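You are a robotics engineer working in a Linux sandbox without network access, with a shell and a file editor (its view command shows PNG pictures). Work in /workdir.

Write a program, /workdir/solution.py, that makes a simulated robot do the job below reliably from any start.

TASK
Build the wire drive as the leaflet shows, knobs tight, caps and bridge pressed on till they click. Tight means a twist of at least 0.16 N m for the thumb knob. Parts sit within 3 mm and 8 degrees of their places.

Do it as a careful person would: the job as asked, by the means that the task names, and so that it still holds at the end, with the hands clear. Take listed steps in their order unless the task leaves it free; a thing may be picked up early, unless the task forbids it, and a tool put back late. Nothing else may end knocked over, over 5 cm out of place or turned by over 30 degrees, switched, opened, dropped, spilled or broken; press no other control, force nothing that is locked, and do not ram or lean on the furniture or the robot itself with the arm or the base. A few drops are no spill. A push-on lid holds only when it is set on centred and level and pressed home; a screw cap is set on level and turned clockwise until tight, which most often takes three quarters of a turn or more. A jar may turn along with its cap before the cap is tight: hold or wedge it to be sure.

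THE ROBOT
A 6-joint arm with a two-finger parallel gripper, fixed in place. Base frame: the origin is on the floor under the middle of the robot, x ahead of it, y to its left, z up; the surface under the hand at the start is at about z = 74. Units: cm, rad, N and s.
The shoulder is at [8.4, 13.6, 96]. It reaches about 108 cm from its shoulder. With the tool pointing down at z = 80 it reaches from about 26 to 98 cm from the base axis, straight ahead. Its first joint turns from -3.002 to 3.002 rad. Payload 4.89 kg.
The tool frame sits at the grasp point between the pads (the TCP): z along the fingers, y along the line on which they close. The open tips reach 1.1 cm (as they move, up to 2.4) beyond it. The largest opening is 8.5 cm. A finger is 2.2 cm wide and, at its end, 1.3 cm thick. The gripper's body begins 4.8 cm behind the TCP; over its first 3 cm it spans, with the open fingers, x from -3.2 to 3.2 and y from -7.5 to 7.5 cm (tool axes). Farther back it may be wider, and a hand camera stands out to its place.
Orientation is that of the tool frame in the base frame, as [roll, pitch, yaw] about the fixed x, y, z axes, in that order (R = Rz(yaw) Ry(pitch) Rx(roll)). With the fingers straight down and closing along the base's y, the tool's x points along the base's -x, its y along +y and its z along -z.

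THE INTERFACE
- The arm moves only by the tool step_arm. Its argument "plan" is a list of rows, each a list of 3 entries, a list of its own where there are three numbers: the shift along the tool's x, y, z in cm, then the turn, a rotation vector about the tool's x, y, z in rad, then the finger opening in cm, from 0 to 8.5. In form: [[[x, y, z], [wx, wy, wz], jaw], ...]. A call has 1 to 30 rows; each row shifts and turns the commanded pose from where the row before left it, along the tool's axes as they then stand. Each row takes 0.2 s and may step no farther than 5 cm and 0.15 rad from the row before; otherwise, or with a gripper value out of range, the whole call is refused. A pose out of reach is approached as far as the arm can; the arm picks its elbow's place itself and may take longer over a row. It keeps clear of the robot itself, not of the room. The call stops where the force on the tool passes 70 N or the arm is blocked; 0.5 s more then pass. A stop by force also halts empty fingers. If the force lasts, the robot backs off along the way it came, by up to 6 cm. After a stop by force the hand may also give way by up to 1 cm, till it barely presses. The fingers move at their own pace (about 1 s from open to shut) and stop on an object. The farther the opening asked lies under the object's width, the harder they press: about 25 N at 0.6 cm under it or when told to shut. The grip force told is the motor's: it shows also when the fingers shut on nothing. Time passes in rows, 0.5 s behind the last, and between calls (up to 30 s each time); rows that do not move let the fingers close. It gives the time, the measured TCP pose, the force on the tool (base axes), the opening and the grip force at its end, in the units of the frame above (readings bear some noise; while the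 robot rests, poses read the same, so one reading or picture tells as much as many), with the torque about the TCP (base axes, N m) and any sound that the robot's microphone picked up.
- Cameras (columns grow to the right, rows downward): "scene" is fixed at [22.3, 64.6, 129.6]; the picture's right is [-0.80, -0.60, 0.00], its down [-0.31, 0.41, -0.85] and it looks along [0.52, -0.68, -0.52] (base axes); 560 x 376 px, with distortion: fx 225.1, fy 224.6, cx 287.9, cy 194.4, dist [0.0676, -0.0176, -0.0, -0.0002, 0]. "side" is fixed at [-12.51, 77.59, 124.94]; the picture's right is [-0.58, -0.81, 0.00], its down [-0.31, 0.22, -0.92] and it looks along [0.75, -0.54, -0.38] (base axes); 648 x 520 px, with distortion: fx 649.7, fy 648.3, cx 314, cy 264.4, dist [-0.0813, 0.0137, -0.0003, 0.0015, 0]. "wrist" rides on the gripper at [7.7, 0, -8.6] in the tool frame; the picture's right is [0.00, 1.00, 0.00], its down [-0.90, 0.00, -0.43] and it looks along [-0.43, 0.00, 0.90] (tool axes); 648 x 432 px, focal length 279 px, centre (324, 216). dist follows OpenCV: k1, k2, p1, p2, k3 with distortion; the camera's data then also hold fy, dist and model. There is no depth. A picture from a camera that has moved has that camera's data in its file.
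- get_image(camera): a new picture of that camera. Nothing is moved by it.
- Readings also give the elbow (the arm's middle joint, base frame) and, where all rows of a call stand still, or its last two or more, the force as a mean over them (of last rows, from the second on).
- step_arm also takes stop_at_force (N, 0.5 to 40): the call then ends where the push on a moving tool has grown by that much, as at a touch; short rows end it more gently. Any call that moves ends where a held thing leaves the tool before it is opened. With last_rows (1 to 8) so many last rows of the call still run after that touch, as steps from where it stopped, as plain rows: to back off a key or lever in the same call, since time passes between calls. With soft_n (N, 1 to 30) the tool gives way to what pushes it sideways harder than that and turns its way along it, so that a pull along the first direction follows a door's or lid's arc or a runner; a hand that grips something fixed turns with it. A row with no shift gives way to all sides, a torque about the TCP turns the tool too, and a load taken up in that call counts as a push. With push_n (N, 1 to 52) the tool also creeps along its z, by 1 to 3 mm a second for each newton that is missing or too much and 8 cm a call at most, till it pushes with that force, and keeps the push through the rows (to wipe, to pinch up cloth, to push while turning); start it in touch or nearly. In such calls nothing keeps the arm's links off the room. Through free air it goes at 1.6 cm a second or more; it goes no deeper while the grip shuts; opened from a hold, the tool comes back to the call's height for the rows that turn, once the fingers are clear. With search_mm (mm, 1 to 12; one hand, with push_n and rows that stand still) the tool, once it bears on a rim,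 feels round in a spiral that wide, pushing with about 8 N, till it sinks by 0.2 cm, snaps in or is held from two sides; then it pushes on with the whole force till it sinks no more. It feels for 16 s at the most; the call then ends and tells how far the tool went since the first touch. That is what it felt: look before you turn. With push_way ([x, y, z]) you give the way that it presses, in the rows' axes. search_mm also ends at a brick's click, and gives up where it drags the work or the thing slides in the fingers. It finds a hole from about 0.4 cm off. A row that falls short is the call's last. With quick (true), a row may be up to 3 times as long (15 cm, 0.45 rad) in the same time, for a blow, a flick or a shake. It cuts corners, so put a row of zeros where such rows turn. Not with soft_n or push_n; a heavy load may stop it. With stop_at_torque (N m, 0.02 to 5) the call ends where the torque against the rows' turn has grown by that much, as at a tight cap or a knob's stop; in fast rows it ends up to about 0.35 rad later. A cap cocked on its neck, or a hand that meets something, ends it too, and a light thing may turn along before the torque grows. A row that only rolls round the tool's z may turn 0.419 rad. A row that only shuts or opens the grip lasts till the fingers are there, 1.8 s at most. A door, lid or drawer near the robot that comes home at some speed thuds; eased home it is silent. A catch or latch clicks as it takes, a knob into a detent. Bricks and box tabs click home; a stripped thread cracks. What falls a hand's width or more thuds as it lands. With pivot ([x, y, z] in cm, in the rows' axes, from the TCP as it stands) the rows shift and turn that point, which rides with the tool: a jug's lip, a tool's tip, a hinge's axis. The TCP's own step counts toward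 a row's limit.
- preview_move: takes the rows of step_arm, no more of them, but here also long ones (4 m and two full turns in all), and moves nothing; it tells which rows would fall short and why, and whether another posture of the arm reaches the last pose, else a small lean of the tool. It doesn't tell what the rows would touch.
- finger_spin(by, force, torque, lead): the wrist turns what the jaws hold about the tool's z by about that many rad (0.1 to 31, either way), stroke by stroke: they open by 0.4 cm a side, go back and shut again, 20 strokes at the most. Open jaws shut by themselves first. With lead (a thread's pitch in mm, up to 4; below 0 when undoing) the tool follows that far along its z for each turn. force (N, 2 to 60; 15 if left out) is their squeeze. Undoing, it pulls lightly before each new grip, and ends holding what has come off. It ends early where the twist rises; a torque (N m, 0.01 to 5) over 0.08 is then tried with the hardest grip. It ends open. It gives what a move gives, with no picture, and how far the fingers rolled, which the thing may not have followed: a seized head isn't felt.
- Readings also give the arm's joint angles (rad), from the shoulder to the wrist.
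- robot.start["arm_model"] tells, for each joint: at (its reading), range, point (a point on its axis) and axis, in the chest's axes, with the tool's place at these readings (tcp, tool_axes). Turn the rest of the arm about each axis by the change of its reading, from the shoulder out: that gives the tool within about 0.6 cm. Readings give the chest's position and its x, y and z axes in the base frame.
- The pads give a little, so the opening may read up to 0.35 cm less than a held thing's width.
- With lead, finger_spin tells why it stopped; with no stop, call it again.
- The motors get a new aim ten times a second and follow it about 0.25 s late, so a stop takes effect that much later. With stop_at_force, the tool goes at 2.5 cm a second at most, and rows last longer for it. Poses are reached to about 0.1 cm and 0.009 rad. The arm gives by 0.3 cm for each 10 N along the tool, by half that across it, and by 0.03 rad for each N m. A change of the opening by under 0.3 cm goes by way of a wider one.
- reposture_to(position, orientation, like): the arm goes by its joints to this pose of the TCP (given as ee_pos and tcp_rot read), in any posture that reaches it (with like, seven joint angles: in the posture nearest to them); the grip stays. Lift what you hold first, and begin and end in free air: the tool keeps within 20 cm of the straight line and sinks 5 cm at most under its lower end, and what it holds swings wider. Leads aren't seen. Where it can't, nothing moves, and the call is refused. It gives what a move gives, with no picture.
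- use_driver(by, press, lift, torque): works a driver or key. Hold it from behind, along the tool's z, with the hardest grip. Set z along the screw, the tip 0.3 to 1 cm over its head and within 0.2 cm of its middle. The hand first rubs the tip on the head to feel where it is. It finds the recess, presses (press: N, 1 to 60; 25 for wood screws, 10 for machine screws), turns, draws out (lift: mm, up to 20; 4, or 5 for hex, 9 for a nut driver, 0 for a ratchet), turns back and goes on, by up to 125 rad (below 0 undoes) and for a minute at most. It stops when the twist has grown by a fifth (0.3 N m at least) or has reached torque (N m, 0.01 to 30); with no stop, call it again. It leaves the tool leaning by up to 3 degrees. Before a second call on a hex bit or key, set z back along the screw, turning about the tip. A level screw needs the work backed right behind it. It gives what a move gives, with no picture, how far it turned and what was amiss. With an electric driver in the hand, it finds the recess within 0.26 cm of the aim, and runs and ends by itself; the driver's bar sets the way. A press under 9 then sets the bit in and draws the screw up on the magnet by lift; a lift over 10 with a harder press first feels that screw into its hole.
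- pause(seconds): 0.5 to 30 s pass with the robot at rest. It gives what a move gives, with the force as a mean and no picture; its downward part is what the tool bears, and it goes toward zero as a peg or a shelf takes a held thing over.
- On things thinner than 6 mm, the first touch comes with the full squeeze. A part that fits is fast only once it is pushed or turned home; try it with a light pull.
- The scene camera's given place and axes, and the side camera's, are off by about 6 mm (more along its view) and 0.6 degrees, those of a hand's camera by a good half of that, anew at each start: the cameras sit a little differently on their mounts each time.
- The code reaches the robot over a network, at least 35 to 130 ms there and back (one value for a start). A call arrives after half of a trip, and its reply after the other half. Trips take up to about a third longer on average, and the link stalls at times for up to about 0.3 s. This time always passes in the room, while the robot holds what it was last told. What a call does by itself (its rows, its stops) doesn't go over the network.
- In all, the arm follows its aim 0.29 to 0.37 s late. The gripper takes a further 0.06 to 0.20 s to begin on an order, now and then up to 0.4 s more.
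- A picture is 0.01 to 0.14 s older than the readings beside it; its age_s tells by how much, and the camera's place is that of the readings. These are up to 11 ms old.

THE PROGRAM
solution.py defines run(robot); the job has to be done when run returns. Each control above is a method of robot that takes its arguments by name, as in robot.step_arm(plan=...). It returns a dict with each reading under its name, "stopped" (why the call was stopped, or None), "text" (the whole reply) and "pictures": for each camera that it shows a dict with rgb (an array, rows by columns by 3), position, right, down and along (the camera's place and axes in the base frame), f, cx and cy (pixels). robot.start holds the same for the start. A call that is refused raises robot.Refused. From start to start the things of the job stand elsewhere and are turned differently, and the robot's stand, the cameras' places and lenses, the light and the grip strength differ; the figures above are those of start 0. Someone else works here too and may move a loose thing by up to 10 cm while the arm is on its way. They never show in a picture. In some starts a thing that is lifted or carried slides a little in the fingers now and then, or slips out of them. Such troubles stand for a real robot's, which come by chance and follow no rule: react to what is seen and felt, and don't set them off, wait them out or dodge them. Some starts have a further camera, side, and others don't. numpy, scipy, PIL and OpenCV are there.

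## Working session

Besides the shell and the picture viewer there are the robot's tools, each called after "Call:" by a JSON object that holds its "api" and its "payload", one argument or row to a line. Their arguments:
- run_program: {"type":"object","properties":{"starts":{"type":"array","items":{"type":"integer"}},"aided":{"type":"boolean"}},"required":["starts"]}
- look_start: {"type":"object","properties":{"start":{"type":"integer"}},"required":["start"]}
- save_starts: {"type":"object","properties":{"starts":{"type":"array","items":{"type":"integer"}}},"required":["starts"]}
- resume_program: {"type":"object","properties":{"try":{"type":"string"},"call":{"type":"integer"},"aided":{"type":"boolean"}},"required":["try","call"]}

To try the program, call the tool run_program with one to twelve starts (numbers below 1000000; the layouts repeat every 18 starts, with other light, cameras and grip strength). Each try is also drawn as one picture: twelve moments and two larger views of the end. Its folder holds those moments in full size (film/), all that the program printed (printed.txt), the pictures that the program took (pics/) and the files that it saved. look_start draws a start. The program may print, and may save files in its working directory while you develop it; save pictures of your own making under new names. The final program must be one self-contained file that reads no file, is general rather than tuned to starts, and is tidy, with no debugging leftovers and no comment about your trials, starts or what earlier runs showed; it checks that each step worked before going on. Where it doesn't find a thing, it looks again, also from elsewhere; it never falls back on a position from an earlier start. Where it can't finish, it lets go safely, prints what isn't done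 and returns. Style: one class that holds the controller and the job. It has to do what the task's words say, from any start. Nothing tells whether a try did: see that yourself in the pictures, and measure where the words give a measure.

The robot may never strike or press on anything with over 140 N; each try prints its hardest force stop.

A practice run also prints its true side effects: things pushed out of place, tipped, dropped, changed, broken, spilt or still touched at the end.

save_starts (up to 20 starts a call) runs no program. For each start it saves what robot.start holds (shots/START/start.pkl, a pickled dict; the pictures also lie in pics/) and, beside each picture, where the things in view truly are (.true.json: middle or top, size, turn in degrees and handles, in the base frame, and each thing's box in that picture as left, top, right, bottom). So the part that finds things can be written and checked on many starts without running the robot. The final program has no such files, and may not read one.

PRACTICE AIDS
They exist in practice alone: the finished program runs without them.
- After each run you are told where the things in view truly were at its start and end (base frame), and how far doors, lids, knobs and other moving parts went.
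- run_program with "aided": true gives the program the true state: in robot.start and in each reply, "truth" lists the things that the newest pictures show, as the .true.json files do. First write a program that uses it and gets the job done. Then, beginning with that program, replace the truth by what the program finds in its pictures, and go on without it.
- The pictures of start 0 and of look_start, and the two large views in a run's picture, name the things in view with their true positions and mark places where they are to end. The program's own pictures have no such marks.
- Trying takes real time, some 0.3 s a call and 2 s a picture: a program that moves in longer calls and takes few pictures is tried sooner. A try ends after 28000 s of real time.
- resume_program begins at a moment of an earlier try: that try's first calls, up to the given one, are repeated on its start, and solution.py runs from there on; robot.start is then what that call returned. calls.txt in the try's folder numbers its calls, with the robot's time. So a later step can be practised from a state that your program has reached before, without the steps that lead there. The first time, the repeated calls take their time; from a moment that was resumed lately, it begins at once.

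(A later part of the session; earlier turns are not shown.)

```bash
cd /workdir; cat dev/p2b_fallen.py dev/p3_motion.py
```

```text
def mark_changes(earlier, later, housing):
    """Notes in later pictures how surely each pixel differs from the earlier picture from the same place."""
    corners = apply(housing, block((-12, 12), (-5, 5), (0.5,)))
    cross = cv2.getStructuringElement(cv2.MORPH_CROSS, (3, 3))
    for new in later:
        old = min(earlier, key=lambda view: distance_to(view, new.camera[:3, 3]))
        warp = cv2.getPerspectiveTransform(*(project(view, corners).astype(np.float32) for view in (old, new)))
        before, now = cv2.warpPerspective(tones(old.image), warp, new.free.shape[::-1]), tones(new.image)
        now -= np.median((now - before)[new.free > 0], axis=0)
        change = np.maximum(now - cv2.dilate(before, cross), cv2.erode(before, cross) - now).clip(0)
        change = (np.linalg.norm(change * np.float32((1, 2, 2)), axis=2) - 0.02).clip(0)
        new.changed = change / (change + 0.1)


def changed_to(view, kind):
    """How surely each pixel has changed to the colour of a part."""
    return view.changed * (0.2 + 0.8 * view.colours[kind.colour])


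def changed_share(views, kind, frame):
    """How much of a part's silhouette has changed to its colour."""
    masks = [silhouette(view, kind, frame) * view.free for view in views]
    return sum((changed_to(view, kind) * mask).sum() for view, mask in zip(views, masks)) / (200 + np.sum(masks))


def changed_space(views, kind, housing, spot, reach, cell):
    """A grid of cells round a spot, in the housing's frame, and how surely all pictures show a change in each."""
    cells = np.stack(np.mgrid[-reach[0]:reach[0]:cell, -reach[1]:reach[1]:cell, -HOUSING_HEIGHT - cell:7:cell], -1)
    cells += apply(inverse(housing), spot) * (1, 1, 0)
    total, count = 0, 0.3
    for view in views:
        pixels = project(view, apply(housing, cells)).reshape(len(cells), -1, 2)
        seen = sample(view.free, pixels, cv2.INTER_NEAREST)
        total, count = total + seen * sample(changed_to(view, kind), pixels), count + seen
    changed = (total / count).reshape(cells.shape[:3]) ** 2
    changed[(np.abs(cells - (0, 0, -3.2)) < (13.2, 5.4, 3)).all(-1)] = changed[:, :, 0] = -1
    return cells, changed


def apart(kind, one, other):
    """How far two poses of a part are from each other."""
    probes = block((0,), (0,), (0, 1.5)) if kind.symmetry > 2 else kind.corners
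    return np.linalg.norm(apply(one, probes) - apply(other, probes), axis=1).max()


def filling_poses(views, kind, housing, spot, reach, cell=0.2):
    """Unlike poses round a spot in which a part best fills what has changed, by random descent."""
    (cells, changed), chance = changed_space(views, kind, housing, spot, reach, cell), np.random.default_rng()
    odds = (changed * (changed > 0.04) * (cells[..., 2] > -1.6)).ravel() + 1e-9
    places = cells.reshape(-1, 3)[chance.choice(odds.size, 2000, p=odds / odds.sum())]
    turns, merits = Rotation.random(len(places), chance).as_matrix(), np.full(len(places), -9.0)
    steel_pin = (kind.owner == 1) & (kind in RED_ARMS)
    probes = chance.permutation(kind.points[~steel_pin])[:80] - kind.middle
    for step in np.geomspace(3, 0.1, 300):
        moved = chance.normal(places, step / 6)
        turned = Rotation.from_rotvec(chance.normal(0, step / kind.radius, places.shape)).as_matrix() @ turns
        hit = np.rint(((moved - cells[0, 0, 0])[..., None] + turned @ probes.T) / cell).astype(int)
        tried = changed.take(np.ravel_multi_index(hit.swapaxes(0, 1), changed.shape, "clip")).mean(1)
        better = tried > merits
        places[better], turns[better], merits[better] = moved[better], turned[better], tried[better]
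    kept = []
    for index in np.argsort(-merits):
        frame = housing @ pose(places[index], rotvec(turns[index])) @ pose(-kind.middle)
        near = [other for other in kept if np.linalg.norm(apply(other - frame, kind.middle)) < 2]
        if len(near) < 8 and all(apart(kind, frame, other) > 0.6 for other in near):
            kept.append(frame)
        if len(kept) == 30:
            break
    return kept


def fit_freely(views, kind, frame, others):
    """Fits a part that may lie at any slant to the edges near its supposed pose."""
    spread = (1, 1, 1, 0.3, 0.3, 0.3)
    frame = sweep(views, kind, frame, (0.4,) * 3 + (0.4 / kind.radius,) * 3, count=5)
    frame = refine(views, kind, frame, spread, widths=(3, 2, 1.2))
    return refine(views, kind, frame, spread, others, widths=(0.8, 0.6))


def fit_any_way(views, kind, frames, others):
    """The best fit of a part near some poses, or turned over from there; in a tie the upright one."""
    for _ in range(2):
        best = max((fit_freely(views, kind, frame, others) for frame in frames),
                   key=lambda fit: agreement(views, kind, fit, others) + 0.015 * fit[2, 2])
        frames = turned_over(kind, best)
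    return best


def turned_over(kind, frame):
    """A pose, and those in which a part would look much the same."""
    turns = [(0, 0, 0), (0, 0, PI)] + [axis * step * PI / 4 for axis in np.eye(3)[:2] for step in range(1, 8)]
    return [frame @ pose(kind.middle, turn) @ pose(-kind.middle) for turn in turns]


def is_home(seat, frame):
    """Whether a pose is that of a part on its seat."""
    return np.linalg.norm(apply(frame - seat.frame, seat.kind.middle)) < 0.25 and frame[2, 2] > np.cos(0.12)


CRUISE = 9.0
CLOSE = 28.0
STAND_OFF = 6.0
KNOB_TWIST = 0.22
ALL_ROUND = (-2.1, 0, 2.1)


class Trouble(Exception):
    """A step that did not work out."""


class WireDriveBuilder:
    """The arm's controller and the job."""

    def __init__(self, robot):
        self.robot = robot
        self.clicked = False
        self.read(robot.start)
        self.aim = self.hand.copy()
        self.jaw = 8.5
        self.mount = np.eye(4)
        self.bench = 74.0
        self.measure_arm(robot.start)
        self.tone = None
        self.clarity = None
        self.housing = None
        self.leaflet = None
        self.seats = seats()
        self.ground = None
        self.work_views = []
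        self.loose = []
        self.mounted = []
        self.upset = []
        self.used_grips = []
        self.held = None
        self.lost_at = None
        self.searches = 0

    # ------------------------------------------------------------ the arm

    def measure_arm(self, start):
        """Takes the link lengths from the arm's model."""
        arm = start["arm_model"]
        points, across = np.array(arm["point"]), np.array(arm["axis"][1])
        along_tool = np.array(arm["axis"][6])
        wrist = points[6] + along_tool * ((points[5] - points[6]) @ along_tool)

        def link(a, b):
            return np.linalg.norm(b - a - across * ((b - a) @ across))

        self.arm = Record(base=points[0] + start["chest position"], offset=(wrist - points[0]) @ across,
                          plane=(points[4] - points[0]) @ across, upper=link(points[1], points[3]),
                          fore=link(points[3], points[4]), wrist=link(points[4], wrist),
                          hand=np.linalg.norm(arm["tcp"] - wrist))

    def posture(self, hand):
        """The arm's first and last joint, its spare reach and the places of its wrist for a pose of the tool."""
        arm, along = self.arm, hand[:3, 2]
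        wrist = hand[:3, 3] - arm.hand * along
        x, y, _ = wrist - arm.base
        swing = np.arctan2(y, x) - np.arcsin(min(1, arm.offset / np.hypot(x, y)))
        across = np.array([-np.sin(swing), np.cos(swing), 0])
        ahead = unit(np.cross(along, across))
        knee = wrist - arm.wrist * ahead
        stretch = np.linalg.norm(knee - arm.offset * across - arm.base)
        roll = np.arctan2(np.cross(-ahead, hand[:3, 0]) @ along, -ahead @ hand[:3, 0])
        return Record(swing=swing, roll=roll, spare=min(arm.upper + arm.fore - stretch, stretch - 14),
                      joints=np.array([wrist - 9 * -along, wrist, knee, knee - (arm.offset - arm.plane) * across]))

    def reachable(self, hand, spare=1.0):
        posture = self.posture(hand)
        return posture.spare > spare and abs(posture.roll) < 2.85

    def read(self, reply):
        self.reply = reply
        self.hand = pose(reply["ee_pos"], Rotation.from_euler("xyz", reply["tcp_rot"]).as_rotvec())
        self.opening = reply["width"]
        self.clicked |= "snap" in reply["text"]
        return reply

    def send(self, rows, **options):
        """Runs rows and keeps track of the commanded pose, which the arm only approaches."""
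        for first in range(0, len(rows), 30):
            self.read(self.robot.step_arm(plan=rows[first:first + 30], **options))
            if self.reply["stopped"]:
                break
        for shift, turn, _ in rows:
            self.aim = self.aim @ pose(shift, turn)
        astray = rotvec(self.hand @ inverse(self.aim))
        self.aim = pose(turn=astray * (0.3 if np.linalg.norm(astray) < 0.009 else 1)) @ self.aim
        self.aim[:3, 3] = self.hand[:3, 3]
        if self.held and (self.opening < self.held.width - 0.45 or "left the tool" in (self.reply["stopped"] or "")):
            self.lose(self.held.kind, self.hand[:3, 3], "slipped out of the fingers")
        return self.reply

    def lose(self, kind, place, what):
        """Notes that a part now lies somewhere near a place, any way up."""
        self.held, self.lost_at = None, place
        self.upset.append(kind)
        raise Trouble(f"the {kind.name} {what}")

    def coordinates(self, hand):
        """Place, yaw and lean, with the yaw unwound to suit the last joint's range."""
        yaw, lean = yaw_and_lean(hand)
        posture = self.posture(hand)
        near = posture.swing - posture.roll
        return np.r_[hand[:3, 3], near + wrap(yaw - near), lean]

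    def rows_through(self, goals, stride):
        rows, last, here = [], self.aim, self.coordinates(self.aim)
        for goal in goals:
            there = self.coordinates(goal)
            way = there - here
            count = int(max(np.linalg.norm(way[:3]) / stride, (abs(way[3]) + np.linalg.norm(way[4:])) / 0.14)) + 1
            for step in range(1, count + 1):
                point = here + way * step / count
                hand = hand_pose(point[:3], point[3], point[4:])
                change = inverse(last) @ hand
                rows.append([change[:3, 3].tolist(), rotvec(change).tolist(), self.jaw])
                last = hand
            here = there
        return rows

    def still(self, count):
        return [[[0, 0, 0], [0, 0, 0], self.jaw]] * count

    def move(self, *goals, jaw=None, stride=4.8, rest=0, **options):
        if jaw is not None:
            self.jaw = float(np.clip(jaw, 0, 8.5))
        return self.send(self.rows_through(goals, stride) + self.still(rest), **options)

    def servo(self, goal, tolerance, tries=5):
        """Corrects the pose until it is within a tolerance sideways."""
        for _ in range(tries):
            off = inverse(goal) @ self.hand
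            if np.hypot(*off[:2, 3]) < tolerance and abs(off[2, 3]) < 0.12 and np.linalg.norm(rotvec(off)) < 0.007:
                break
            self.move(goal, stop_at_force=12)

    def picture(self):
        return make_view(self.robot.get_image(camera="wrist")["pictures"]["wrist"], self.mount, self.opening)

    def viewpoint(self, target, distance, yaw, lean=(0, 0), aside=0.0):
        """The pose of the tool that shows a target above the fingers, or aside of that and so at a slant."""
        hand = hand_pose((0, 0, 0), yaw, lean)
        return shifted(hand, np.array(target) - apply(hand @ CAMERA, distance * unit(np.array([aside, -0.24, 1]))))

    def survey_poses(self, turn):
        """Poses in three arcs round the shoulder from which the camera sees all that is within reach."""
        poses = []
        for radius, lean, bearings in ((46, -0.25, (-0.4, 0.25, 0.9)), (60, 0.0, (0.95, 0.5, 0.05, -0.4)),
                                       (76, 0.2, (-0.45, -0.1, 0.25, 0.6, 0.9))):
            for bearing in np.add(bearings, turn):
                out = np.array([np.cos(bearing), np.sin(bearing)])
                place = np.r_[self.arm.base[:2] + radius * out, self.bench + 33]
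                poses.append(hand_pose(place, bearing, lean * out[::-1] * (1, -1)))
        return poses
```

```bash
cd /workdir; cat dev/p4_look.py
```

```text
    # ------------------------------------------------------------ keeping clear

    def fixtures(self):
        """The shapes and poses of the housing, the leaflet and the parts that are mounted."""
        things = [(HOUSING, self.housing), (HOUSING_FOOT, self.housing), (LEAFLET_STAND, self.leaflet)]
        return [thing for thing in things if thing[1] is not None] + [(seat.kind, seat.frame) for seat in self.mounted]

    def things(self, without=None):
        return self.fixtures() + [(part.kind, part.frame) for part in self.loose if part is not without]

    def obstacles(self, without=None):
        return np.vstack([apply(frame, shape.points) for shape, frame in self.things(without)])

    def clearance(self, hand, opening, points):
        """The least gap between points and the gripper, or between points or the bench and the wrist."""
        local, joints = apply(inverse(hand), points), self.posture(hand).joints
        near = (np.abs(local[:, :2]) < 13).all(1) & (local[:, 2] < 5)
        high = points[points[:, 2] > joints[:, 2].min() - 10]
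        wrist = np.linalg.norm(high[:, None] - joints, axis=2).min(initial=joints[:, 2].min() - self.bench) - 7
        return min(wrist, gap_to(hand_boxes(opening), local[near]))

    def over(self, hand):
        """A pose at travelling height, above another as nearly as the arm can."""
        low = lowest(hand, self.jaw)
        if self.held:
            low = min(low, apply(hand @ self.held.frame, self.held.kind.corners)[:, 2].min())
        hand = raised(hand, max(0, self.bench + CRUISE - low))
        inward = unit((self.arm.base - hand[:3, 3]) * (1, 1, 0))
        return next((shifted(hand, inward * by) for by in np.arange(0, 15, 0.5)
                     if self.posture(shifted(hand, inward * by)).spare > 0.3), hand)

    def path_gap(self, way):
        """The least gap between the leaflet and the hand, with what it holds, along a way."""
        points, gaps = apply(self.leaflet, LEAFLET_STAND.points), []
        for start, end in zip(map(self.coordinates, way), map(self.coordinates, way[1:])):
            count = 2 + int(np.linalg.norm((end - start) * (1, 1, 1, 10, 20, 20)) / 3)
            for point in np.linspace(start, end, count):
                hand = hand_pose(point[:3], point[3], point[4:])
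                gaps.append(self.clearance(hand, self.jaw, points))
                if self.held:
                    corners = apply(self.held.frame, self.held.kind.corners)
                    gaps.append(gap_to([np.c_[corners.min(0), corners.max(0)]], apply(inverse(hand), points)))
        return min(gaps)

    def travel(self, goal, jaw=None):
        """Goes up, across and down to a pose, passing in front of the leaflet."""
        if jaw is not None:
            self.jaw = jaw
        start, end = self.over(self.aim), self.over(goal)
        way = [start, end]
        if self.leaflet is not None:
            enough = min(3, self.path_gap([start, start]) - 0.3, self.path_gap([end, end]) - 0.3)
            for lane in np.arange(max(start[0, 3], end[0, 3]), 45, -4):
                if self.path_gap(way) >= enough:
                    break
                way = [start, *(shifted(hand, (min(0, lane - hand[0, 3]), 0, 0)) for hand in (start, end)), end]
        return self.move(*way, goal, stride=2.4 if self.held else 4.8, rest=1)

    # ------------------------------------------------------------ looking

    def look_from(self, hands):
        views = []
        for hand in hands:
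            self.travel(hand, jaw=0)
            views.append(self.picture())
        return views

    def survey(self):
        """Finds the housing and the leaflet, calibrates the camera on the housing and lists the parts."""
        views = []
        self.move(raised(self.aim, max(0, self.bench + 33 - self.aim[2, 3])), jaw=0)
        for turn in (0.0, 0.2, -0.2):
            views += self.look_from(self.survey_poses(turn))
            self.tone = bench_tone(views)
            self.sift(views, [])
            self.housing, self.leaflet = find_housing(views, self.bench), find_leaflet(views, self.bench)
            if self.housing is not None and self.leaflet is not None:
                break
        if self.housing is None:
            raise Trouble("the housing was not found")
        views += self.measure_housing()
        views = [make_view(view.picture, self.mount, view.opening) for view in views]
        if self.leaflet is not None:
            self.leaflet = refine(views, LEAFLET, self.leaflet, (1, 1, 0, 0, 0, 0.1), widths=(3, 2, 1.2, 0.8))
        for seat in self.seats:
            seat.frame = self.housing @ seat.place
        self.study(views)
        self.ground = ConvexHull(self.obstacles()[:, :2]).equations
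        self.work_views = self.look_at_work()
        self.clarity = agreement(self.work_views, HOUSING, self.housing)

    def measure_housing(self):
        hands = [self.viewpoint(apply(self.housing, (x, 0, 0)), distance, yaw_of(self.housing) + PI / 2 + yaw, lean)
                 for x, distance, yaw, lean in ((0, 32, 0, (0, 0)), (-6, 19, -1.4, (0, 0)), (0, 26, -2.4, (0, 0)),
                                                (4, 22, -0.7, (0, -0.3)), (-5, 21, 0, (0.35, 0)),
                                                (5, 21, 0.4, (-0.35, 0)), (6, 19, 1.6, (0, 0)), (0, 24, 2.6, (0, 0)))]
        views = self.look_from(hand for hand in hands
                               if self.reachable(hand) and self.clearance(hand, 0, self.obstacles()) > 2.5)
        self.housing, self.mount = calibrate(views, self.housing, self.mount)
        if agreement(views, HOUSING, self.housing) < 0.35:
            raise Trouble("the housing could not be measured")
        self.bench = self.housing[2, 3] - HOUSING_HEIGHT
        return views

    def sift(self, views, things):
        """Sorts the pictures' pixels by colour, and leaves open to the search what known things do not cover."""
        for view in views:
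            view.colours, view.open = colours(view, self.tone), view.free.copy()
        for shape, frame in things:
            rule_out(views, shape, frame)

    def study(self, views):
        """Brings the list of loose parts up to date with new pictures."""
        fixtures, doubtful = self.fixtures(), []
        self.sift(views, fixtures)
        for part in self.loose:
            near = showing(views, middle_of(part), part.kind.radius)
            match, sight = overlap(near, part.kind, part.frame)
            closer = near and distance_to(near[0], middle_of(part)) < min(CLOSE, 0.75 * part.distance)
            if sight > 0.7 and (match < 0.65 or closer) and not part.examined:
                doubtful.append((part, near))
            else:
                rule_out(views, part.kind, part.frame)
        kinds = [kind for kind in KINDS if any(seat.kind is kind for seat in self.open_seats())]
        found = find_parts(views, self.bench, kinds, self.upset, fixtures)
        for part, near in doubtful:
            if any(np.linalg.norm(middle_of(new) - middle_of(part)) < 2.5 for new in found):
                self.forget(part)
            else:
                self.remeasure(part, near)
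        self.loose += found

    def remeasure(self, part, views):
        """Fits a known part to the edges in new pictures, or forgets it if it is no longer there."""
        frame = settle(views, part.kind, part.frame, self.fixtures(), 0.5)
        distance = distance_to(views[0], middle_of(part))
        if agreement(views, part.kind, frame, self.fixtures()) < 0.55:
            self.forget(part)
        elif distance < max(CLOSE, part.distance):
            part.frame, part.distance = frame, distance

    def forget(self, part):
        self.loose = [other for other in self.loose if other is not part]

    def open_seats(self):
        return [seat for seat in self.seats if seat not in self.mounted]

    def look_at(self, spot, distance, bearings, slant=0.55):
        """Pictures of a spot at a slant, from those bearings that the arm can take, counted from its own."""
        out, points, hands = unit((spot - self.arm.base)[:2]), self.obstacles(), []
        for bearing in np.arctan2(out[1], out[0]) + np.array(bearings):
            tries = (self.viewpoint(spot, distance + back, bearing, lean * out[::-1] * (1, -1), aside)
                     for lean, aside, back in product((0, 0.25, 0.5, -0.3), (slant, -slant), (0, 5, 10)))
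            hands += islice((hand for hand in tries if self.reachable(hand) and self.clearance(hand, 0, points) > 2), 1)
        return self.look_from(hands)

    def look_at_work(self):
        """Pictures of the whole housing, from the same four places each time."""
        return self.look_at(apply(self.housing, (0, 0, 1)), 27, (-2.35, -0.8, 0.8, 2.35), slant=0.5)

    def look_closely(self, spot):
        """Pictures of a spot from three sides and from above."""
        return self.look_at(spot, 21, ALL_ROUND) + self.look_at(spot, 24, (0,), slant=0)

    def examine(self, part):
        """Tells from close by whether a supposed part on the bench is one, and which way up it lies."""
        spot = middle_of(part)
        views = self.look_closely(spot)
        self.forget(part)
        self.study(views)
        if views and all(np.linalg.norm(middle_of(other) - spot) > 2 for other in self.loose):
            self.loose.append(part)
            self.remeasure(part, views)
        for other in self.loose:
            if np.linalg.norm(middle_of(other) - spot) < 3:
                other.examined = True
                if other.kind.symmetry > 2 and abs(other.frame[2, 2]) < 0.5:
                    other.frame = fit_any_way(views, other.kind, turned_over(other.kind, other.frame), self.fixtures())

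    def pin_down(self, kind, frames):
        """A part at any slant near one of some poses, measured from close by, or None."""
        views, others = self.look_closely(apply(frames[0], kind.middle)), self.things()
        frame = fit_any_way(views, kind, frames, others)
        mark = agreement(views, kind, frame, others) / self.clarity
        return Record(kind=kind, frame=frame, mark=1 + mark, distance=0, examined=True) if mark > 0.8 else None

    def find_fallen(self, kind, views, spot, reach):
        """Looks round a spot for a part that lies on or against something, where the pictures show a change."""
        others, frames = self.things(), filling_poses(views, kind, self.housing, spot, reach)
        fits = [fit_freely(views, kind, frame, others) for frame in frames]
        marks = [min(0.6, changed_share(views, kind, fit)) + agreement(views, kind, fit, others) for fit in fits]
        best = fits[np.argmax(marks)]
        gap = KDTree(self.obstacles()).query(apply(best, kind.points))[0].min()
        if max(marks) > 0.95 and (gap < 0.6 or apply(best, kind.middle)[2] > self.housing[2, 3]):
            part = self.pin_down(kind, turned_over(kind, best))
            if part:
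                self.loose.append(part)

    def search_housing(self, kind):
        """Looks whether a part fell onto the housing, or knocked a guide out of its pocket. Gives the pictures."""
        views = self.look_at_work()
        mark_changes(self.work_views, views, self.housing)
        self.sift(views, [])
        self.find_fallen(kind, views, apply(self.housing, (0, 1, 0)), (24, 16))
        self.confirm_guides(views)
        return views

    def search_heap(self, kind, views):
        """Looks whether a part fell onto another, where most patches of its colour are still unexplained."""
        self.loose = [part for other in KINDS for part in self.likeliest(other)]
        self.sift(views, self.things())
        spots = np.reshape([patch.spot for patch in patches(views, self.bench) if patch.colour == kind.colour], (-1, 3))
        spots = spots[KDTree(self.obstacles()).query(spots)[0] < kind.radius + 1]
        if len(spots):
            spot = spots[max(KDTree(spots).query_ball_point(spots, kind.radius + 1), key=len)].mean(0)
            views = self.look_closely(spot)
            self.sift(views, self.things())
            for view in views:
                view.changed = 0.7 + 0.3 * view.open
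            self.find_fallen(kind, views, spot, (kind.radius + 3,) * 2)

    def likeliest(self, kind):
        """The best supposed parts of a kind, no more than there can be."""
        parts = sorted((part for part in self.loose if part.kind is kind), key=lambda part: -part.mark)
        return parts[:sum(seat.kind is kind for seat in self.open_seats())]

    def missing(self, kind):
        return sum(part.kind is kind for part in self.loose) < sum(seat.kind is kind for seat in self.open_seats())

    def search_views(self, kind):
        """Pictures from round the place where a part was lost, and then of the whole bench from ever new places."""
        if self.lost_at is not None:
            spot, self.lost_at = np.r_[self.lost_at[:2], self.bench], None
            if (np.abs(apply(inverse(self.housing), spot)[:2]) < (24, 16)).all():
                yield self.search_housing(kind)
            yield self.look_at(spot, 30, ALL_ROUND)
            yield self.look_at(spot, 42, (-1, 1))
        self.upset.append(kind)
        self.searches += 1
        self.loose = [part for part in self.loose if part.examined or part.kind.colour != kind.colour]
        yield self.look_from(self.survey_poses(wrap(0.17 * self.searches, 0.45)))
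        yield self.search_housing(kind)

    def search(self, kind):
        for views in self.search_views(kind):
            known = list(self.loose)
            self.study(views)
            for part in sorted(self.loose, key=lambda part: -part.mark):
                if part.kind is kind and part in self.loose and part not in known:
                    self.examine(part)
                    if not self.missing(kind):
                        break
            if self.missing(kind):
                self.search_heap(kind, views)
            if not self.missing(kind):
                return
        raise Trouble(f"the {kind.name} was not found")
```

```bash
cd /workdir; cat dev/p5_pick.py
```

```text
    # ------------------------------------------------------------ picking up

    def room_for(self, hand, width, points, tight=False):
        """The widest opening with which the hand can come to a pose, and a mark for how much room it has."""
        if not (self.reachable(hand) and self.reachable(backed(hand, STAND_OFF), 0.5)):
            return None
        for margin, least in [(1.4, 0.3), (1.0, 0.3), (0.7, 0.3)] + [(0.5, 0.05)] * tight:
            gap = self.clearance(hand, width + margin, points)
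            if gap > least:
                gap = min(gap, self.clearance(backed(hand, STAND_OFF / 2), width + margin, points))
                return Record(opening=width + margin, mark=margin + min(gap, 1.0)) if gap > least else None
        return None

    def plan_mounting_grip(self, part, seat):
        """The best way to take an upright part so that it can go straight to its seat, or None."""
        if part.frame[2, 2] < 0.99:
            return None
        points, plans = self.obstacles(part), []
        for grip in seat.grips:
            if not self.reachable(seat.frame @ grip):
                continue
            for turn in np.arange(part.kind.symmetry) * 2 * PI / part.kind.symmetry:
                frame = part.frame @ pose(turn=turn)
                plan = self.room_for(frame @ grip, seat.width, points)
                if plan:
                    rolls = [self.posture(hand).roll for hand in (self.aim, frame @ grip, seat.frame @ grip)]
                    plan.mark -= 0.1 * abs(rolls[1] - rolls[0]) + 0.05 * abs(rolls[2] - rolls[1])
                    plan.mark -= max(0, np.abs(rolls[1:]).max() - 2.3)
                    plan.turn, plan.grip, plan.width = pose(turn=turn), grip, seat.width
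                    plan.flat, plan.rest = part.kind in FLAT_SIDED, None
                    plans.append(plan)
        return max(plans, key=lambda plan: plan.mark, default=None)

    def other_grips(self, part):
        """All poses of the hand, upright or leaning, in which it can close on a part as it lies."""
        own, floor = apply(part.frame, part.kind.points), apply(part.frame, part.kind.corners)[:, 2].min()
        for pinch in part.kind.pinches:
            across, square = part.frame[:3, :3] @ pinch.axis, pose(apply(part.frame, pinch.point))
            if abs(across[2]) > 0.6:
                continue
            sideways = unit(np.cross(across, (0, 0, -1)))
            square[:3, :3] = np.c_[sideways, across, np.cross(sideways, across)]
            wide = own[np.abs((own - square[:3, 3]) @ across) > pinch.width / 2 + 0.08]
            reach, fingers = finger_reach(pinch.width), finger_boxes(pinch.width + 0.3)
            for lean, offset in product(np.linspace(-0.96, 0.96, 13), (0, 0.5, -0.5, 0.85, -0.85)):
                for depth in (0.8, 0.6, 0.45, 0.3, 0.15):
                    hand = square @ pose(turn=(0, lean, 0)) @ pose((offset, 0, depth - reach))
                    if lowest(hand, pinch.width + 0.7) > floor + 0.25 \
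                            and gap_to(fingers, apply(inverse(hand), wide)) > 0.12:
                        lever = abs(np.cross(middle_of(part) - square[:3, 3], across)[2])
                        mark = depth - 0.6 * abs(offset) - abs(lean) - abs(across[2]) - 0.05 * lever
                        yield Record(hand=hand, pinch=pinch, mark=mark)
                        if middle_of(part)[2] < self.housing[2, 3] - 0.8:
                            break

    @staticmethod
    def best_rest(part, grip):
        """The most upright rest to which a grip can bring a part, or None.

        A squat part may be let go a little above the bench and at a slant, short of the turn that it needs.
        """
        kind, found = part.kind, []
        for rest in kind.rests:
            up, size = part.frame[:3, :3] @ rest[2, :3], np.ptp(apply(rest, kind.corners), axis=0)
            axis, angle = unit(np.cross(up, (0, 0, 1))), np.arccos(np.clip(up[2], -1, 1))
            gain, squat = 5 * (rest[2, 2] - part.frame[2, 2]), min(1.3, size[:2].min() / size[2])
            for short in np.arange(0, min(angle, squat) / 3 + 0.01, 0.1) if angle < 2.2 else ():
                slanted = lying(kind, pose(turn=axis * (angle - short)) @ part.frame)
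                hand = slanted @ inverse(part.frame) @ grip.hand
                fall = max(0, 0.15 - lowest(hand, grip.pinch.width + 1))
                if hand[2, 2] < -0.5 and fall < 0.9 * squat:
                    found.append(Record(rest=lying(kind, pose(turn=axis * angle) @ part.frame), slanted=slanted,
                                        mark=gain + 3 * (gain > 1) - 4 * short - 4 * fall - hand[2, 2]))
        return max(found, key=lambda choice: choice.mark, default=None)

    def shifting_grips(self, part):
        """The grips with which a part can be put down again, the best first. One that was used before counts less."""
        grips = []
        for grip in self.other_grips(part):
            plan = self.best_rest(part, grip)
            if plan:
                plan.turn, plan.grip = np.eye(4), inverse(part.frame) @ grip.hand
                plan.width, plan.flat = grip.pinch.width, grip.pinch.flat
                plan.mark += grip.mark - 0.7 * sum(np.abs(plan.grip - used).max() < 0.5 for used in self.used_grips)
                grips.append(plan)
        return sorted(grips, key=lambda grip: -grip.mark)

    def plan_shifting_grip(self, part, grips):
        """The best of some grips for a part that is too far, too hemmed in or toppled, or None."""
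        points, plans = self.obstacles(part), []
        near = points[np.linalg.norm(points - middle_of(part), axis=1) < part.kind.radius + 2.5][::3]
        for grip in grips:
            if any(plan.mark > grip.mark + 2.1 for plan in plans) or len(plans) == 40:
                break
            hand = part.frame @ grip.grip
            room = gap_to(finger_boxes(grip.width + 0.5), apply(inverse(hand), near)) > 0 \
                and self.room_for(hand, grip.width, points, tight=True)
            if room and lowest(hand, room.opening) > self.bench + 0.15:
                effort = 0.05 * abs(self.posture(hand).roll) + 0.15 * np.linalg.norm(rotvec(inverse(self.aim) @ hand))
                plans.append(Record(**{**vars(grip), "opening": room.opening, "mark": grip.mark + room.mark - effort}))
        return max(plans, key=lambda plan: plan.mark, default=None)

    def choose(self, seat):
        """A loose part for a seat and a plan for taking it. One that lies on top of something comes first."""
        parts = [part for part in self.loose if part.kind is seat.kind and middle_of(part)[2] > self.bench + 1.6] \
            or self.likeliest(seat.kind)
        parts.sort(key=lambda part: np.linalg.norm(middle_of(part) - self.aim[:3, 3]))
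        for planner in (lambda part: self.plan_mounting_grip(part, seat),
                        lambda part: self.plan_shifting_grip(part, self.shifting_grips(part))):
            for part in parts:
                plan = planner(part)
                if plan:
                    return part, plan
        self.forget(parts[0])
        if parts[0].examined:
            self.nudge(parts[0])
        self.lose(seat.kind, middle_of(parts[0]), "lay where the fingers could not take it")

    def nudge(self, part):
        """Drags a hemmed-in part toward free space, under the tips of the shut fingers."""
        points, own = self.obstacles(), apply(part.frame, part.kind.points)
        tree, chance, drags = KDTree(points), np.random.default_rng(), []
        tops, body = own[own[:, 2] > own[:, 2].max() - 0.1], own[own[:, 2] > own[:, 2].min() + 0.3][::4]
        for top, way in zip(chance.choice(tops, 400), chance.choice(ring(3, 0), 400)):
            hand = hand_pose(top + (0, 0, finger_reach(0) - 0.1), chance.uniform(-PI, PI))
            steps = np.outer(np.linspace(0, 1, 7), way)
            if self.reachable(raised(hand, STAND_OFF)) and self.reachable(shifted(hand, way)) \
                    and all(self.clearance(shifted(hand, step), 0, points) > 0.1 for step in steps[::2]):
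                drags.append((sum((tree.query(body + step)[0] < 0.25).sum() for step in steps), hand, way))
        if drags:
            _, hand, way = min(drags, key=lambda drag: drag[0])
            self.travel(raised(hand, 1.5), jaw=0)
            self.move(raised(hand, -0.5), stride=0.15, stop_at_force=3)
            self.move(shifted(self.aim, way - (0, 0, 0.15)), stride=0.3, stop_at_force=10)
            self.move(raised(self.aim, 3), stride=1)

    def fetch(self, seat):
        """Looks closely at a part for a seat and takes it, first shifting or righting it if need be."""
        kind, seen_from = seat.kind, np.eye(4)
        for _ in range(16):
            if self.missing(kind):
                self.search(kind)
            part, plan = self.choose(seat)
            stand = backed(part.frame @ plan.turn @ plan.grip, STAND_OFF)
            off, seen_from = inverse(stand) @ seen_from, np.eye(4)
            if kind in self.upset and not part.examined:
                self.lost_at = middle_of(part)
                self.examine(part)
            elif np.linalg.norm(off[:3, 3]) > 1.2 or np.linalg.norm(rotvec(off)) > 0.3 or part.distance > CLOSE + 5:
                self.travel(stand, jaw=plan.opening)
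                self.look_over(part)
                seen_from = self.hand
            else:
                self.grasp(part, plan)
                if plan.rest is None:
                    return
                self.used_grips.append(plan.grip)
                self.set_down(seat, plan.rest, plan.slanted)
        raise Trouble(f"no good hold was found on the {kind.name}")

    def look_over(self, part):
        """Measures a part from close by and notes what has changed round it."""
        view, self.lost_at = self.picture(), middle_of(part)
        if part.examined or part.distance < CLOSE:
            self.remeasure(part, [view])
        self.study([view])
        if part in self.loose and part.distance > CLOSE:
            self.remeasure(part, [view])

    def grasp(self, part, plan):
        hand = part.frame @ plan.turn @ plan.grip
        self.move(backed(hand, STAND_OFF - 1), jaw=plan.opening)
        self.move(hand, stride=0.5, stop_at_force=6)
        self.forget(part)
        if (inverse(hand) @ self.hand)[2, 3] < -0.35:
            self.lose(part.kind, middle_of(part), "was not where the fingers came down")
        self.servo(hand, 0.12, 2)
        self.move(jaw=plan.width - 1.0, rest=1)
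        if abs(self.opening - plan.width) > 0.3 or self.reply["grip_force"] < 10:
            self.move(jaw=plan.opening, rest=1)
            self.lose(part.kind, middle_of(part), "was not between the fingers")
        off = inverse(self.hand) @ hand
        within = pose((off[0, 3], 0, off[2, 3]), rotvec(off) * (0, 1, 0) if plan.flat else rotvec(off))
        self.held = Record(kind=part.kind, frame=within @ inverse(plan.grip), width=self.opening, flat=plan.flat,
                           origin=part)
        view = self.picture()
        self.held.shape = traced(view, part.kind, view.hand @ self.held.frame)
        self.move(raised(self.aim, 1.5), stride=1)

    def release(self, margin=0.6):
        """Opens a little and draws back along the fingers."""
        width, self.held = self.opening, None
        self.move(jaw=width + margin, rest=1)
        self.move(backed(self.aim, 3), stride=1)

    def free_spots(self, kind, points):
        """Spots of the bench between the things on it and well within reach, the clearest and nearest first."""
        spots = block(np.arange(36, 100, 2.0), np.arange(-50, 80, 2.0), (self.bench,))
        spots = spots[(spots[:, :2] @ self.ground[:, :2].T + self.ground[:, 2]).max(1) < -2]
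        reach = np.linalg.norm((spots - self.arm.base)[:, :2], axis=1)
        spots = spots[(reach > 48) & (reach < 88 - kind.radius)]
        room = KDTree(points[:, :2]).query(spots[:, :2])[0]
        cost = np.linalg.norm(spots - self.hand[:3, 3], axis=1) - 12 * np.minimum(room, max(kind.radius + 2, 7))
        return spots[np.argsort(cost)][:150]

    def free_place(self, seat, rest, slanted):
        """The held part where it can next be taken well, or else where it came from, and the hand that puts it there."""
        kind, points, upright = self.held.kind, self.obstacles(), rest[2, 2] > 0.99
        grips = [] if upright else self.shifting_grips(Record(kind=kind, frame=raised(rest, self.bench)))
        righting = [grip for grip in grips if grip.rest[2, 2] > rest[2, 2] + 0.2][:12]
        now = yaw_of(self.hand @ self.held.frame @ inverse(slanted))
        for spot, turn in product(self.free_spots(kind, points), (0, 0.8, -0.8, 1.6, -1.6, 2.4, -2.4, PI)):
            part = Record(kind=kind, frame=pose(spot, now + turn) @ rest, mark=2, distance=np.inf, examined=False)
            hand = pose(spot, now + turn) @ slanted @ inverse(self.held.frame)
            if self.reachable(hand, 3) and self.reachable(backed(hand, STAND_OFF), 3) \
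                    and self.reachable(self.over(hand)) and self.clearance(hand, self.opening + 1, points) > 1:
                plan = self.plan_mounting_grip(part, seat) or self.plan_shifting_grip(part, righting)
                if plan and plan.mark > 1.5 or not (upright or righting):
                    return part, hand
        return self.held.origin, self.held.origin.frame @ inverse(self.held.frame)

    def set_down(self, seat, rest, slanted):
        """Puts the held part on the bench, to be taken anew."""
        part, hand = self.free_place(seat, rest, slanted)
        least = max(-0.8, self.bench + 0.15 - lowest(hand, self.opening + 1))
        self.travel(raised(hand, max(least, 0) + 1.5))
        self.move(raised(hand, least), stride=0.2, stop_at_force=3)
        self.loose.append(part)
        self.release(1.0)
```

```bash
cd /workdir; cat dev/p6_mount.py dev/p8_run.py; cat dev/tail_log.py; cat dev/mk.sh
```

```text
    # ------------------------------------------------------------ mounting

    def check_hold(self):
        """Measures how far the part has slid down in the fingers; False if it no longer sits as it was taken."""
        held, view = self.held, self.picture()
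        about, supposed = backed(view.hand, 0.6 - finger_reach(self.opening)), view.hand @ held.frame
        yaw = 0 if held.flat or held.kind.symmetry == ROUND else 0.02
        tilt = 0.06 if held.kind.radius > 3 else 0
        slid = sweep([view], held.shape, raised(supposed, -0.4), (0, 0, 0.6, 0, tilt, 0), about=about, count=17)
        fits = [refine([view], held.shape, supposed, (0.005, 0.01, 0.01, 0, 0, yaw), about=about),
                refine([view], held.shape, slid, (0.005, 0.01, 0.3, 0, tilt / 6, yaw), about=about)]
        marks = [agreement([view], held.shape, fit) for fit in fits]
        held.frame = inverse(view.hand) @ fits[int(marks[1] > marks[0] + 0.17)]
        return max(marks) > 0.45

    def check_arm_hold(self):
        """The same for a red arm, which can also turn about the pin by which it is held."""
        held, view, others = self.held, self.picture(), self.fixtures()
        about, supposed = backed(view.hand, 0.6 - finger_reach(self.opening)), view.hand @ held.frame
        frame = sweep([view], held.kind, raised(supposed, -0.4), (0, 0, 0.6, 0, 0.06, 0.15), others, about, 17)
        frame = refine([view], held.kind, frame, (0.05, 0.01, 0.3, 0, 0.02, 0.05), others, about, supposed)
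        held.frame = inverse(view.hand) @ frame
        return agreement([view], held.kind, frame, others) > 0.72 * self.clarity

    def height(self, seat):
        """How high the held part stands over its seat."""
        return (inverse(seat.frame) @ self.hand @ self.held.frame)[2, 3]

    def is_down(self, seat):
        return self.clicked and seat.kind in SNAPPING or self.height(seat) < seat.depth + 0.17

    def descend(self, seat, force):
        stop = seat.depth if seat.kind is PRESSURE_ROLL else seat.depth - 0.4
        self.move(raised(self.aim, stop - self.height(seat)), stride=0.13, stop_at_force=force)

    def ease_down(self, seat):
        """Shifts the hand so that the held part no longer binds sideways, and lowers it further."""
        force = np.array(self.send(self.still(2))["ft_force"])
        self.move(shifted(self.aim, np.clip(force, -8, 8) * (0.02, 0.02, 0)))
        self.descend(seat, 9)

    def twist(self, seat, way):
        """Turns the held part about its own z under a light push, till it sinks or its far end has gone a way.

        The pivot is put beyond the part's axis to make up for the give of the arm.
        """
        top, turn = self.height(seat), self.held.frame[:3, 2] * np.sign(way) * 0.033 / seat.kind.radius
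        for _ in range(round(abs(way) / 0.1)):
            self.read(self.robot.step_arm(plan=[[[0, 0, 0], turn.tolist(), self.jaw]] * 3, push_n=3.5,
                                          pivot=(self.held.frame[:3, 3] * (1.9, 1.9, 1)).tolist()))
            self.aim = self.hand.copy()
            if self.height(seat) < top - 0.16:
                return True
        return False

    def lower(self, seat):
        """Lowers the held part onto its seat, feeling for the way where it meets a rim; True once it is down."""
        self.servo(raised(seat.frame @ inverse(self.held.frame), seat.entry + 0.25), 0.05)
        self.descend(seat, 8)
        if not self.is_down(seat) and self.height(seat) > seat.entry - 0.25:
            self.send(self.still(3), push_n=8, search_mm=3)
        if not self.is_down(seat) and self.height(seat) < seat.entry + 0.2:
            self.ease_down(seat)
            if seat.kind.symmetry < ROUND and seat.kind not in SNAPPING:
                for way in (0.4, -0.8, 0.8):
                    if not self.is_down(seat) and self.twist(seat, way):
                        self.ease_down(seat)
        return self.is_down(seat) or seat.kind in SNAPPING and self.height(seat) < seat.entry - 0.25

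    def lower_arm(self, seat):
        """Lowers a red arm onto its pivot and between its stops; True once it is down.

        Feeling for the way could swing it against a guide. So it is lifted off a stop that it meets, and a picture
        tells how far the hand has to swing it about the pivot.
        """
        self.servo(raised(seat.frame @ inverse(self.held.frame), seat.entry + 0.25), 0.05)
        self.descend(seat, 8)
        if self.height(seat) > seat.entry - 0.6:
            self.send(self.still(2), push_n=7)
            self.ease_down(seat)
        for aside in (0, 0, 0.12, -0.12, 0.2, -0.2):
            if self.is_down(seat) or self.height(seat) > seat.entry - 0.6:
                break
            self.move(raised(self.aim, 1.0), raised(self.aim, 0.5), stride=0.3, rest=1)
            if not self.check_arm_hold():
                break
            off = apply(inverse(seat.frame) @ self.hand @ self.held.frame, seat.kind.middle * (1.7, 0, 0))[1]
            swung = shifted(self.aim, 0.65 * (aside - off) * seat.frame[:3, 1])
            self.move(raised(swung, -0.2), raised(swung, -0.4 - self.height(seat)), stride=0.13, stop_at_force=8)
        return self.is_down(seat)

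    def insert(self, seat):
        check, lower = (self.check_arm_hold, self.lower_arm) if seat.kind in RED_ARMS else (self.check_hold, self.lower)
        self.clicked = False
        self.travel(raised(seat.frame @ inverse(self.held.frame), seat.entry + 1.5))
        for _ in range(3):
            if not check():
                break
            if lower(seat):
                return
            self.move(raised(self.aim, seat.entry + 1 - self.height(seat)), stride=0.6, rest=1)
        raise Trouble(f"the {seat.kind.name} did not go onto its seat")

    def press_home(self, seat):
        for force in (10, 14, 18):
            if self.clicked:
                return
            self.send(self.still(5), push_n=force)
        if not self.clicked:
            raise Trouble(f"the {seat.kind.name} did not click")

    def screw_tight(self, seat):
        """Turns the knob till it is tight, and tells by how many radians the fingers rolled."""
        place, self.held, rolled = apply(seat.frame, (0, 0, inverse(self.held.frame)[2, 3] + 0.4)), None, 0
        for _ in range(5):
            self.read(self.robot.finger_spin(by=20, force=15, torque=KNOB_TWIST, lead=1))
            self.aim, self.jaw = self.hand.copy(), seat.width + 1.2
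            rolled += self.reply["fingers rolled"]
            if "twist" in (self.reply["stopped"] or ""):
                return rolled
            if self.opening < seat.width - 0.6:
                self.lose(KNOB, place, "left its stud")
            self.servo(hand_pose(place, yaw_and_lean(self.hand)[0]), 0.08)
        raise Trouble("the thumb knob did not come tight")

    def inspect(self, seat, views):
        """Checks in pictures, and in doubt from close by, that a part is on its seat. Else it is to be taken again."""
        kind, others = seat.kind, self.things()
        lean = 0.12 if kind.radius > 4.5 else 0
        frame = sweep(views, kind, raised(seat.frame, 0.4), (0, 0, 0.7, 0, lean, lean), others, seat.frame, 13)
        frame = refine(views, kind, frame, (0.03, 0.03, 0.3, 0.02, max(lean, 0.02), lean), others, seat.frame)
        if is_home(seat, frame) and agreement(views, kind, frame, others) > 0.74 * self.clarity:
            return
        part = self.pin_down(kind, [seat.frame, frame])
        if part is None:
            self.lose(kind, seat.frame[:3, 3], "is not on its seat")
        if not is_home(seat, part.frame):
            self.loose.append(part)
            raise Trouble(f"the {kind.name} is not down on its seat")

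    def confirm(self, seat, views):
        """Inspects a mounted part, and opens its step again if it is not on its seat."""
        self.mounted.remove(seat)
        if self.attempt(self.inspect, seat, views):
            self.mounted.append(seat)
        return seat in self.mounted

    def confirm_guides(self, views):
        """The guides only stand in shallow pockets, and later steps can knock them out."""
        return all([self.confirm(seat, views) for seat in self.mounted[:] if seat.kind in GUIDES])

    def mount_part(self, seat):
        """One step of the leaflet. A click or a long run of the thread proves it; else the camera has to."""
        self.fetch(seat)
        self.insert(seat)
        if seat.kind is KNOB:
            proven = self.screw_tight(seat) > 28
            self.move(backed(self.aim, 3), stride=1)
        else:
            if seat.kind in SNAPPING:
                self.press_home(seat)
            proven = seat.kind in SNAPPING
            self.release()
        self.move(backed(self.aim, 2.5), rest=1)
        self.mounted.append(seat)
        self.used_grips = []
        views = self.look_at_work()
        if (proven or self.confirm(seat, views)) & self.confirm_guides(views):
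            self.work_views = views

    def recover(self, seat):
        """Comes clear of the work and puts down what the hand still holds."""
        if self.held:
            self.move(raised(self.aim, 4), stride=1)
            level = self.hand @ self.held.frame
            rest = self.held.kind.rests[0] if level[2, 2] > 0.95 else lying(self.held.kind, level)
            self.set_down(seat, rest, rest)
            self.confirm_guides(self.look_at_work())
        else:
            self.move(backed(self.aim, 4), stride=1)

    def attempt(self, step, *arguments):
        """Runs a step and tells whether it worked."""
        try:
            step(*arguments)
        except (Trouble, self.robot.Refused) as trouble:
            print(trouble)
            return False
        return True

    def build(self):
        surveyed = any(self.attempt(self.survey) for _ in range(2))
        while surveyed and self.open_seats() and self.open_seats()[0].tries < 8:
            seat = self.open_seats()[0]
            seat.tries += 1
            if not self.attempt(self.mount_part, seat):
                self.attempt(self.recover, seat)
        self.attempt(self.move, raised(self.over(self.aim), 6))
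        left = [seat.kind.name for seat in self.open_seats()]
        print("Not mounted: " + ", ".join(left) if left else "The wire drive is built.")


def run(robot):
    WireDriveBuilder(robot).build()


# ======== development logging ========
import pickle, time, functools, traceback
np.set_printoptions(suppress=True, linewidth=250, precision=2)
LOG=open('log.txt','w'); DEPTH=[0]; B=[None]
def log(*a): print(' '*DEPTH[0]+' '.join(str(x) for x in a),file=LOG,flush=True)
def short(x):
    if isinstance(x,Record):
        if hasattr(x,'entry'): return f'<{x.kind.name} {x.place[0,3]:.1f}>'
        if hasattr(x,'kind'): return f'<{x.kind.name} {apply(x.frame,x.kind.middle).round(1)} up{x.frame[2,2]:.1f} m{getattr(x,"mark",0):.2f}>'
        if hasattr(x,'name'): return x.name
        if hasattr(x,'picture'): return f'pic{x.picture.get("n")}'
        return '{'+' '.join(f'{k}={v:.2f}' for k,v in vars(x).items() if isinstance(v,float))+'}'
    if isinstance(x,(list,tuple)): return '['+' '.join(short(y) for y in x[:20])+']'
    if isinstance(x,np.ndarray): return str(x[:3,3].round(1) if x.ndim==2 else x.round(1))
    return f'{x:.2f}' if isinstance(x,float) else str(x)
class Link:
    def __init__(s,robot): s.r=robot; s.start=robot.start; s.n=0; s.truth=[]; s.Refused=robot.Refused
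    def __getattr__(s,name):
        def call(**k):
            r=getattr(s.r,name)(**k); s.n+=1; b=B[0]
            if name=='get_image':
                s.truth=r.get('truth',[]); p=r['pictures'][k['camera']]; p['n']=s.n
                PICS[s.n]=dict(opening=b.opening,hand=b.hand,held=b.held and (b.held.kind.name,b.held.frame.copy()),truth=s.truth)
            elif 'pivot' in k: pass
            elif r.get('stopped') or 'heard' in r or 'out of reach' in r['text'] or set(k)-{'plan','stop_at_force'}:
                h=''
                if b.held and getattr(b,'cur',None):
                    hand=pose(r["ee_pos"],Rotation.from_euler("xyz",r["tcp_rot"]).as_rotvec()); h=(inverse(b.cur.frame)@hand@b.held.frame)[:3,3]
                st=(r.get('stopped') or '')
                st='touch' if 'changed by as much' in st else st[:110]
                log('.',s.n,name,{a:v for a,v in k.items() if a!='plan'},h,'F',r['ft_force'],'w',r['width'],st,[l[:150] for l in r['text'].split('\n') if l.split(':')[0] not in ('time','ee_pos','tcp_rot','ft_force','wrist_torque','width','grip_force','joint angles','elbow','chest position','chest axes','stops so far','stopped','mean force') and not l.startswith(('joints allow','stopped in'))] or '')
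            return r
        return call
PICS={}
def truth_of(b,kind,near):
    T=[t for t in b.robot.truth if t['name']==kind.name]
    return min(T,key=lambda t:np.linalg.norm(np.array(t['centre'])-near)) if T else None
def truth_off(b,kind,frame,ref):
    c=apply(frame,(kind.corners.min(0)+kind.corners.max(0))/2); t=truth_of(b,kind,c)
    if not t: return ''
    a=np.degrees(wrap(np.radians(t['yaw']+90*(kind is TENSIONER))-yaw_of(frame),2*PI/kind.symmetry))
    return f"TRUE{ref[:3,:3].T@(np.array(t['centre'])-c)} yaw{a if kind.symmetry<ROUND else 0:.0f} tilt{t['tilt']}"
_agreement=agreement; MARKS=[]
def agreement(*a,**k):
    MARKS.append(_agreement(*a,**k)); return MARKS[-1]
SNAPS={}
def snap(b):
    d={k:v for k,v in vars(b).items() if k in 'aim jaw mount bench tone clarity housing leaflet ground lost_at searches used_grips'.split()}
    d['arm']=vars(b.arm); d['loose']=[{**vars(p),'kind':KINDS.index(p.kind)} for p in b.loose]
    d['work']=[v.picture['n'] for v in b.work_views]
    d['mounted']=[b.seats.index(x) for x in b.mounted]; d['upset']=[KINDS.index(k) for k in b.upset]
    SNAPS[b.robot.n]=pickle.dumps(d); pickle.dump(SNAPS,open('snaps.pkl','wb'))
def restore(b,d):
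    vars(b).update(d); b.arm=Record(**d['arm']); b.loose=[Record(**{**p,'kind':KINDS[p['kind']]}) for p in d['loose']]
    b.mounted=[b.seats[i] for i in d['mounted']]; b.upset=[KINDS[i] for i in d['upset']]
    for x in b.seats: x.frame=b.housing@x.place
    b.work_views=[make_view(p,b.mount,0) for p in d['work']]
    if b.ground is None: b.ground=ConvexHull(np.vstack([b.obstacles()[:,:2],block((45,92),(-35,65),(0,))[:,:2]])).equations
    pickle.dump(dict(housing=b.housing,leaflet=b.leaflet,mount=b.mount,tone=b.tone),open('cal.pkl','wb'))
def wrapm(name):
    f=getattr(WireDriveBuilder,name)
    def g(b,*a,**k):
        if name=='mount_part': snap(b); b.cur=a[0]; log('#',b.robot.n,short(a),'t',b.reply['time'],'cpu',round(time.process_time()))
        if name in('search','recover','examine','search_housing','nudge','search_heap'): log(name,b.robot.n,short(a))
        if name=='set_down': log(name,'up',a[1][2,:3])
        before=list(b.loose); h0=b.held and b.held.frame.copy(); DEPTH[0]+=1
        try: r=f(b,*a,**k)
        except Trouble as e:
            if not hasattr(e,'told'): e.told=1; log('!!',b.robot.n,name,e,b.hand[:3,3],'t',b.reply['time'],b.reply['stopped'])
            raise
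        finally: DEPTH[0]-=1
        if name=='study':
            new=[p for p in b.loose if p not in before]; gone=[p for p in before if p not in b.loose]
            same=[(p,q) for p in new for q in gone if p.kind is q.kind and np.linalg.norm(middle_of(p)-middle_of(q))<0.4]
            new=[p for p in new if all(p is not x for x,_ in same)]; gone=[p for p in gone if all(p is not x for _,x in same)]
            if new or gone: log('study',short(a[0][:1]),'+',short(new) if len(new)<8 else f'{len(new)} minmark {min(p.mark for p in new):.2f} odd '+str([(k.name,n) for k in KINDS if (n:=sum(p.kind is k for p in b.loose)-sum(x.kind is k for x in b.open_seats()))]),'-',short(gone))
        if name=='survey': log('housing',b.housing[:3,3],b.mount[:3,3],'clarity',round(b.clarity,2)); pickle.dump(dict(housing=b.housing,leaflet=b.leaflet,mount=b.mount,tone=b.tone),open('cal.pkl','wb'))
        if name=='grasp': log('grasp t',b.reply['time'],short(a[0]),short(a[1]),'lean',np.linalg.norm(yaw_and_lean(b.hand)[1]).round(2),'' if a[1].rest is None else ('pinch',inverse(a[1].grip)[:3,:3].T[:,1].round(1),apply(a[1].grip,(0,0,finger_reach(a[1].width))).round(1)),'w',b.opening,b.reply['grip_force'],truth_off(b,a[0].kind,a[0].frame,b.hand))
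        if name=='check_hold': log('hold',b.robot.n,r,np.array(MARKS[-2:]),(b.held.frame-h0)[:3,3],rotvec(b.held.frame@inverse(h0)),truth_off(b,b.held.kind,b.hand@b.held.frame,b.hand))
        if name=='check_arm_hold': log('armhold',b.robot.n,r,round(MARKS[-1],2),(b.held.frame-h0)[:3,3],rotvec(b.held.frame@inverse(h0))*10,'off',apply(inverse(b.cur.frame)@b.hand@b.held.frame,b.held.kind.middle*(1.7,0,0))[1].round(2))
        if name=='examine': log('examined',[(short(p),p.frame[2,:3],truth_off(b,p.kind,p.frame,np.eye(4))) for p in b.loose if p not in before and p.examined])
        if name in('lower','lower_arm','twist','ease_down'): log(name,r,(inverse(b.cur.frame)@b.hand@b.held.frame)[:3,3],b.reply['ft_force'],'yaw',round(1000*yaw_of(inverse(b.cur.frame)@b.hand@b.held.frame)))
        if 0 and name in('lower','twist'): log(name,r,(inverse(a[0].frame)@b.hand@b.held.frame)[:3,3])
        if name=='inspect' and (a[0] is b.cur or MARKS[-1]<.8*b.clarity): log('inspect',short(a[0]),round(MARKS[-1],2),truth_off(b,a[0].kind,a[0].frame,b.housing))
        if name=='pin_down': log('pin_down',b.robot.n,round(MARKS[-1],2),r and (short(r),apply(inverse(b.housing),middle_of(r)).round(1),np.degrees(np.arccos(min(1,r.frame[2,2]))).round(),truth_off(b,r.kind,r.frame,np.eye(4))))
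        return r
    setattr(WireDriveBuilder,name,g)
for n in 'mount_part search set_down recover study survey grasp check_hold check_arm_hold lower_arm lower twist seating fetch insert press_home screw_tight examine inspect ease_down pin_down search_housing nudge search_heap'.split():
    if hasattr(WireDriveBuilder,n): wrapm(n)
def run(robot):
    b=WireDriveBuilder(Link(robot)); B[0]=b
    try: MAIN(b)
    except Exception: log(traceback.format_exc()); raise
    finally:
        log('END',len(b.mounted),'t',b.reply['time'],'cpu',round(time.process_time())); pickle.dump(PICS,open('pics.pkl','wb'))
def MAIN(b): b.build()
#!/bin/bash
# mk.sh tailfile : solution.py = core + dev tail
cd /workdir/dev; cat p1_*.py p2_*.py p2b_*.py p[3-8]_*.py > core.py; cat core.py "$@" > ../solution.py
```

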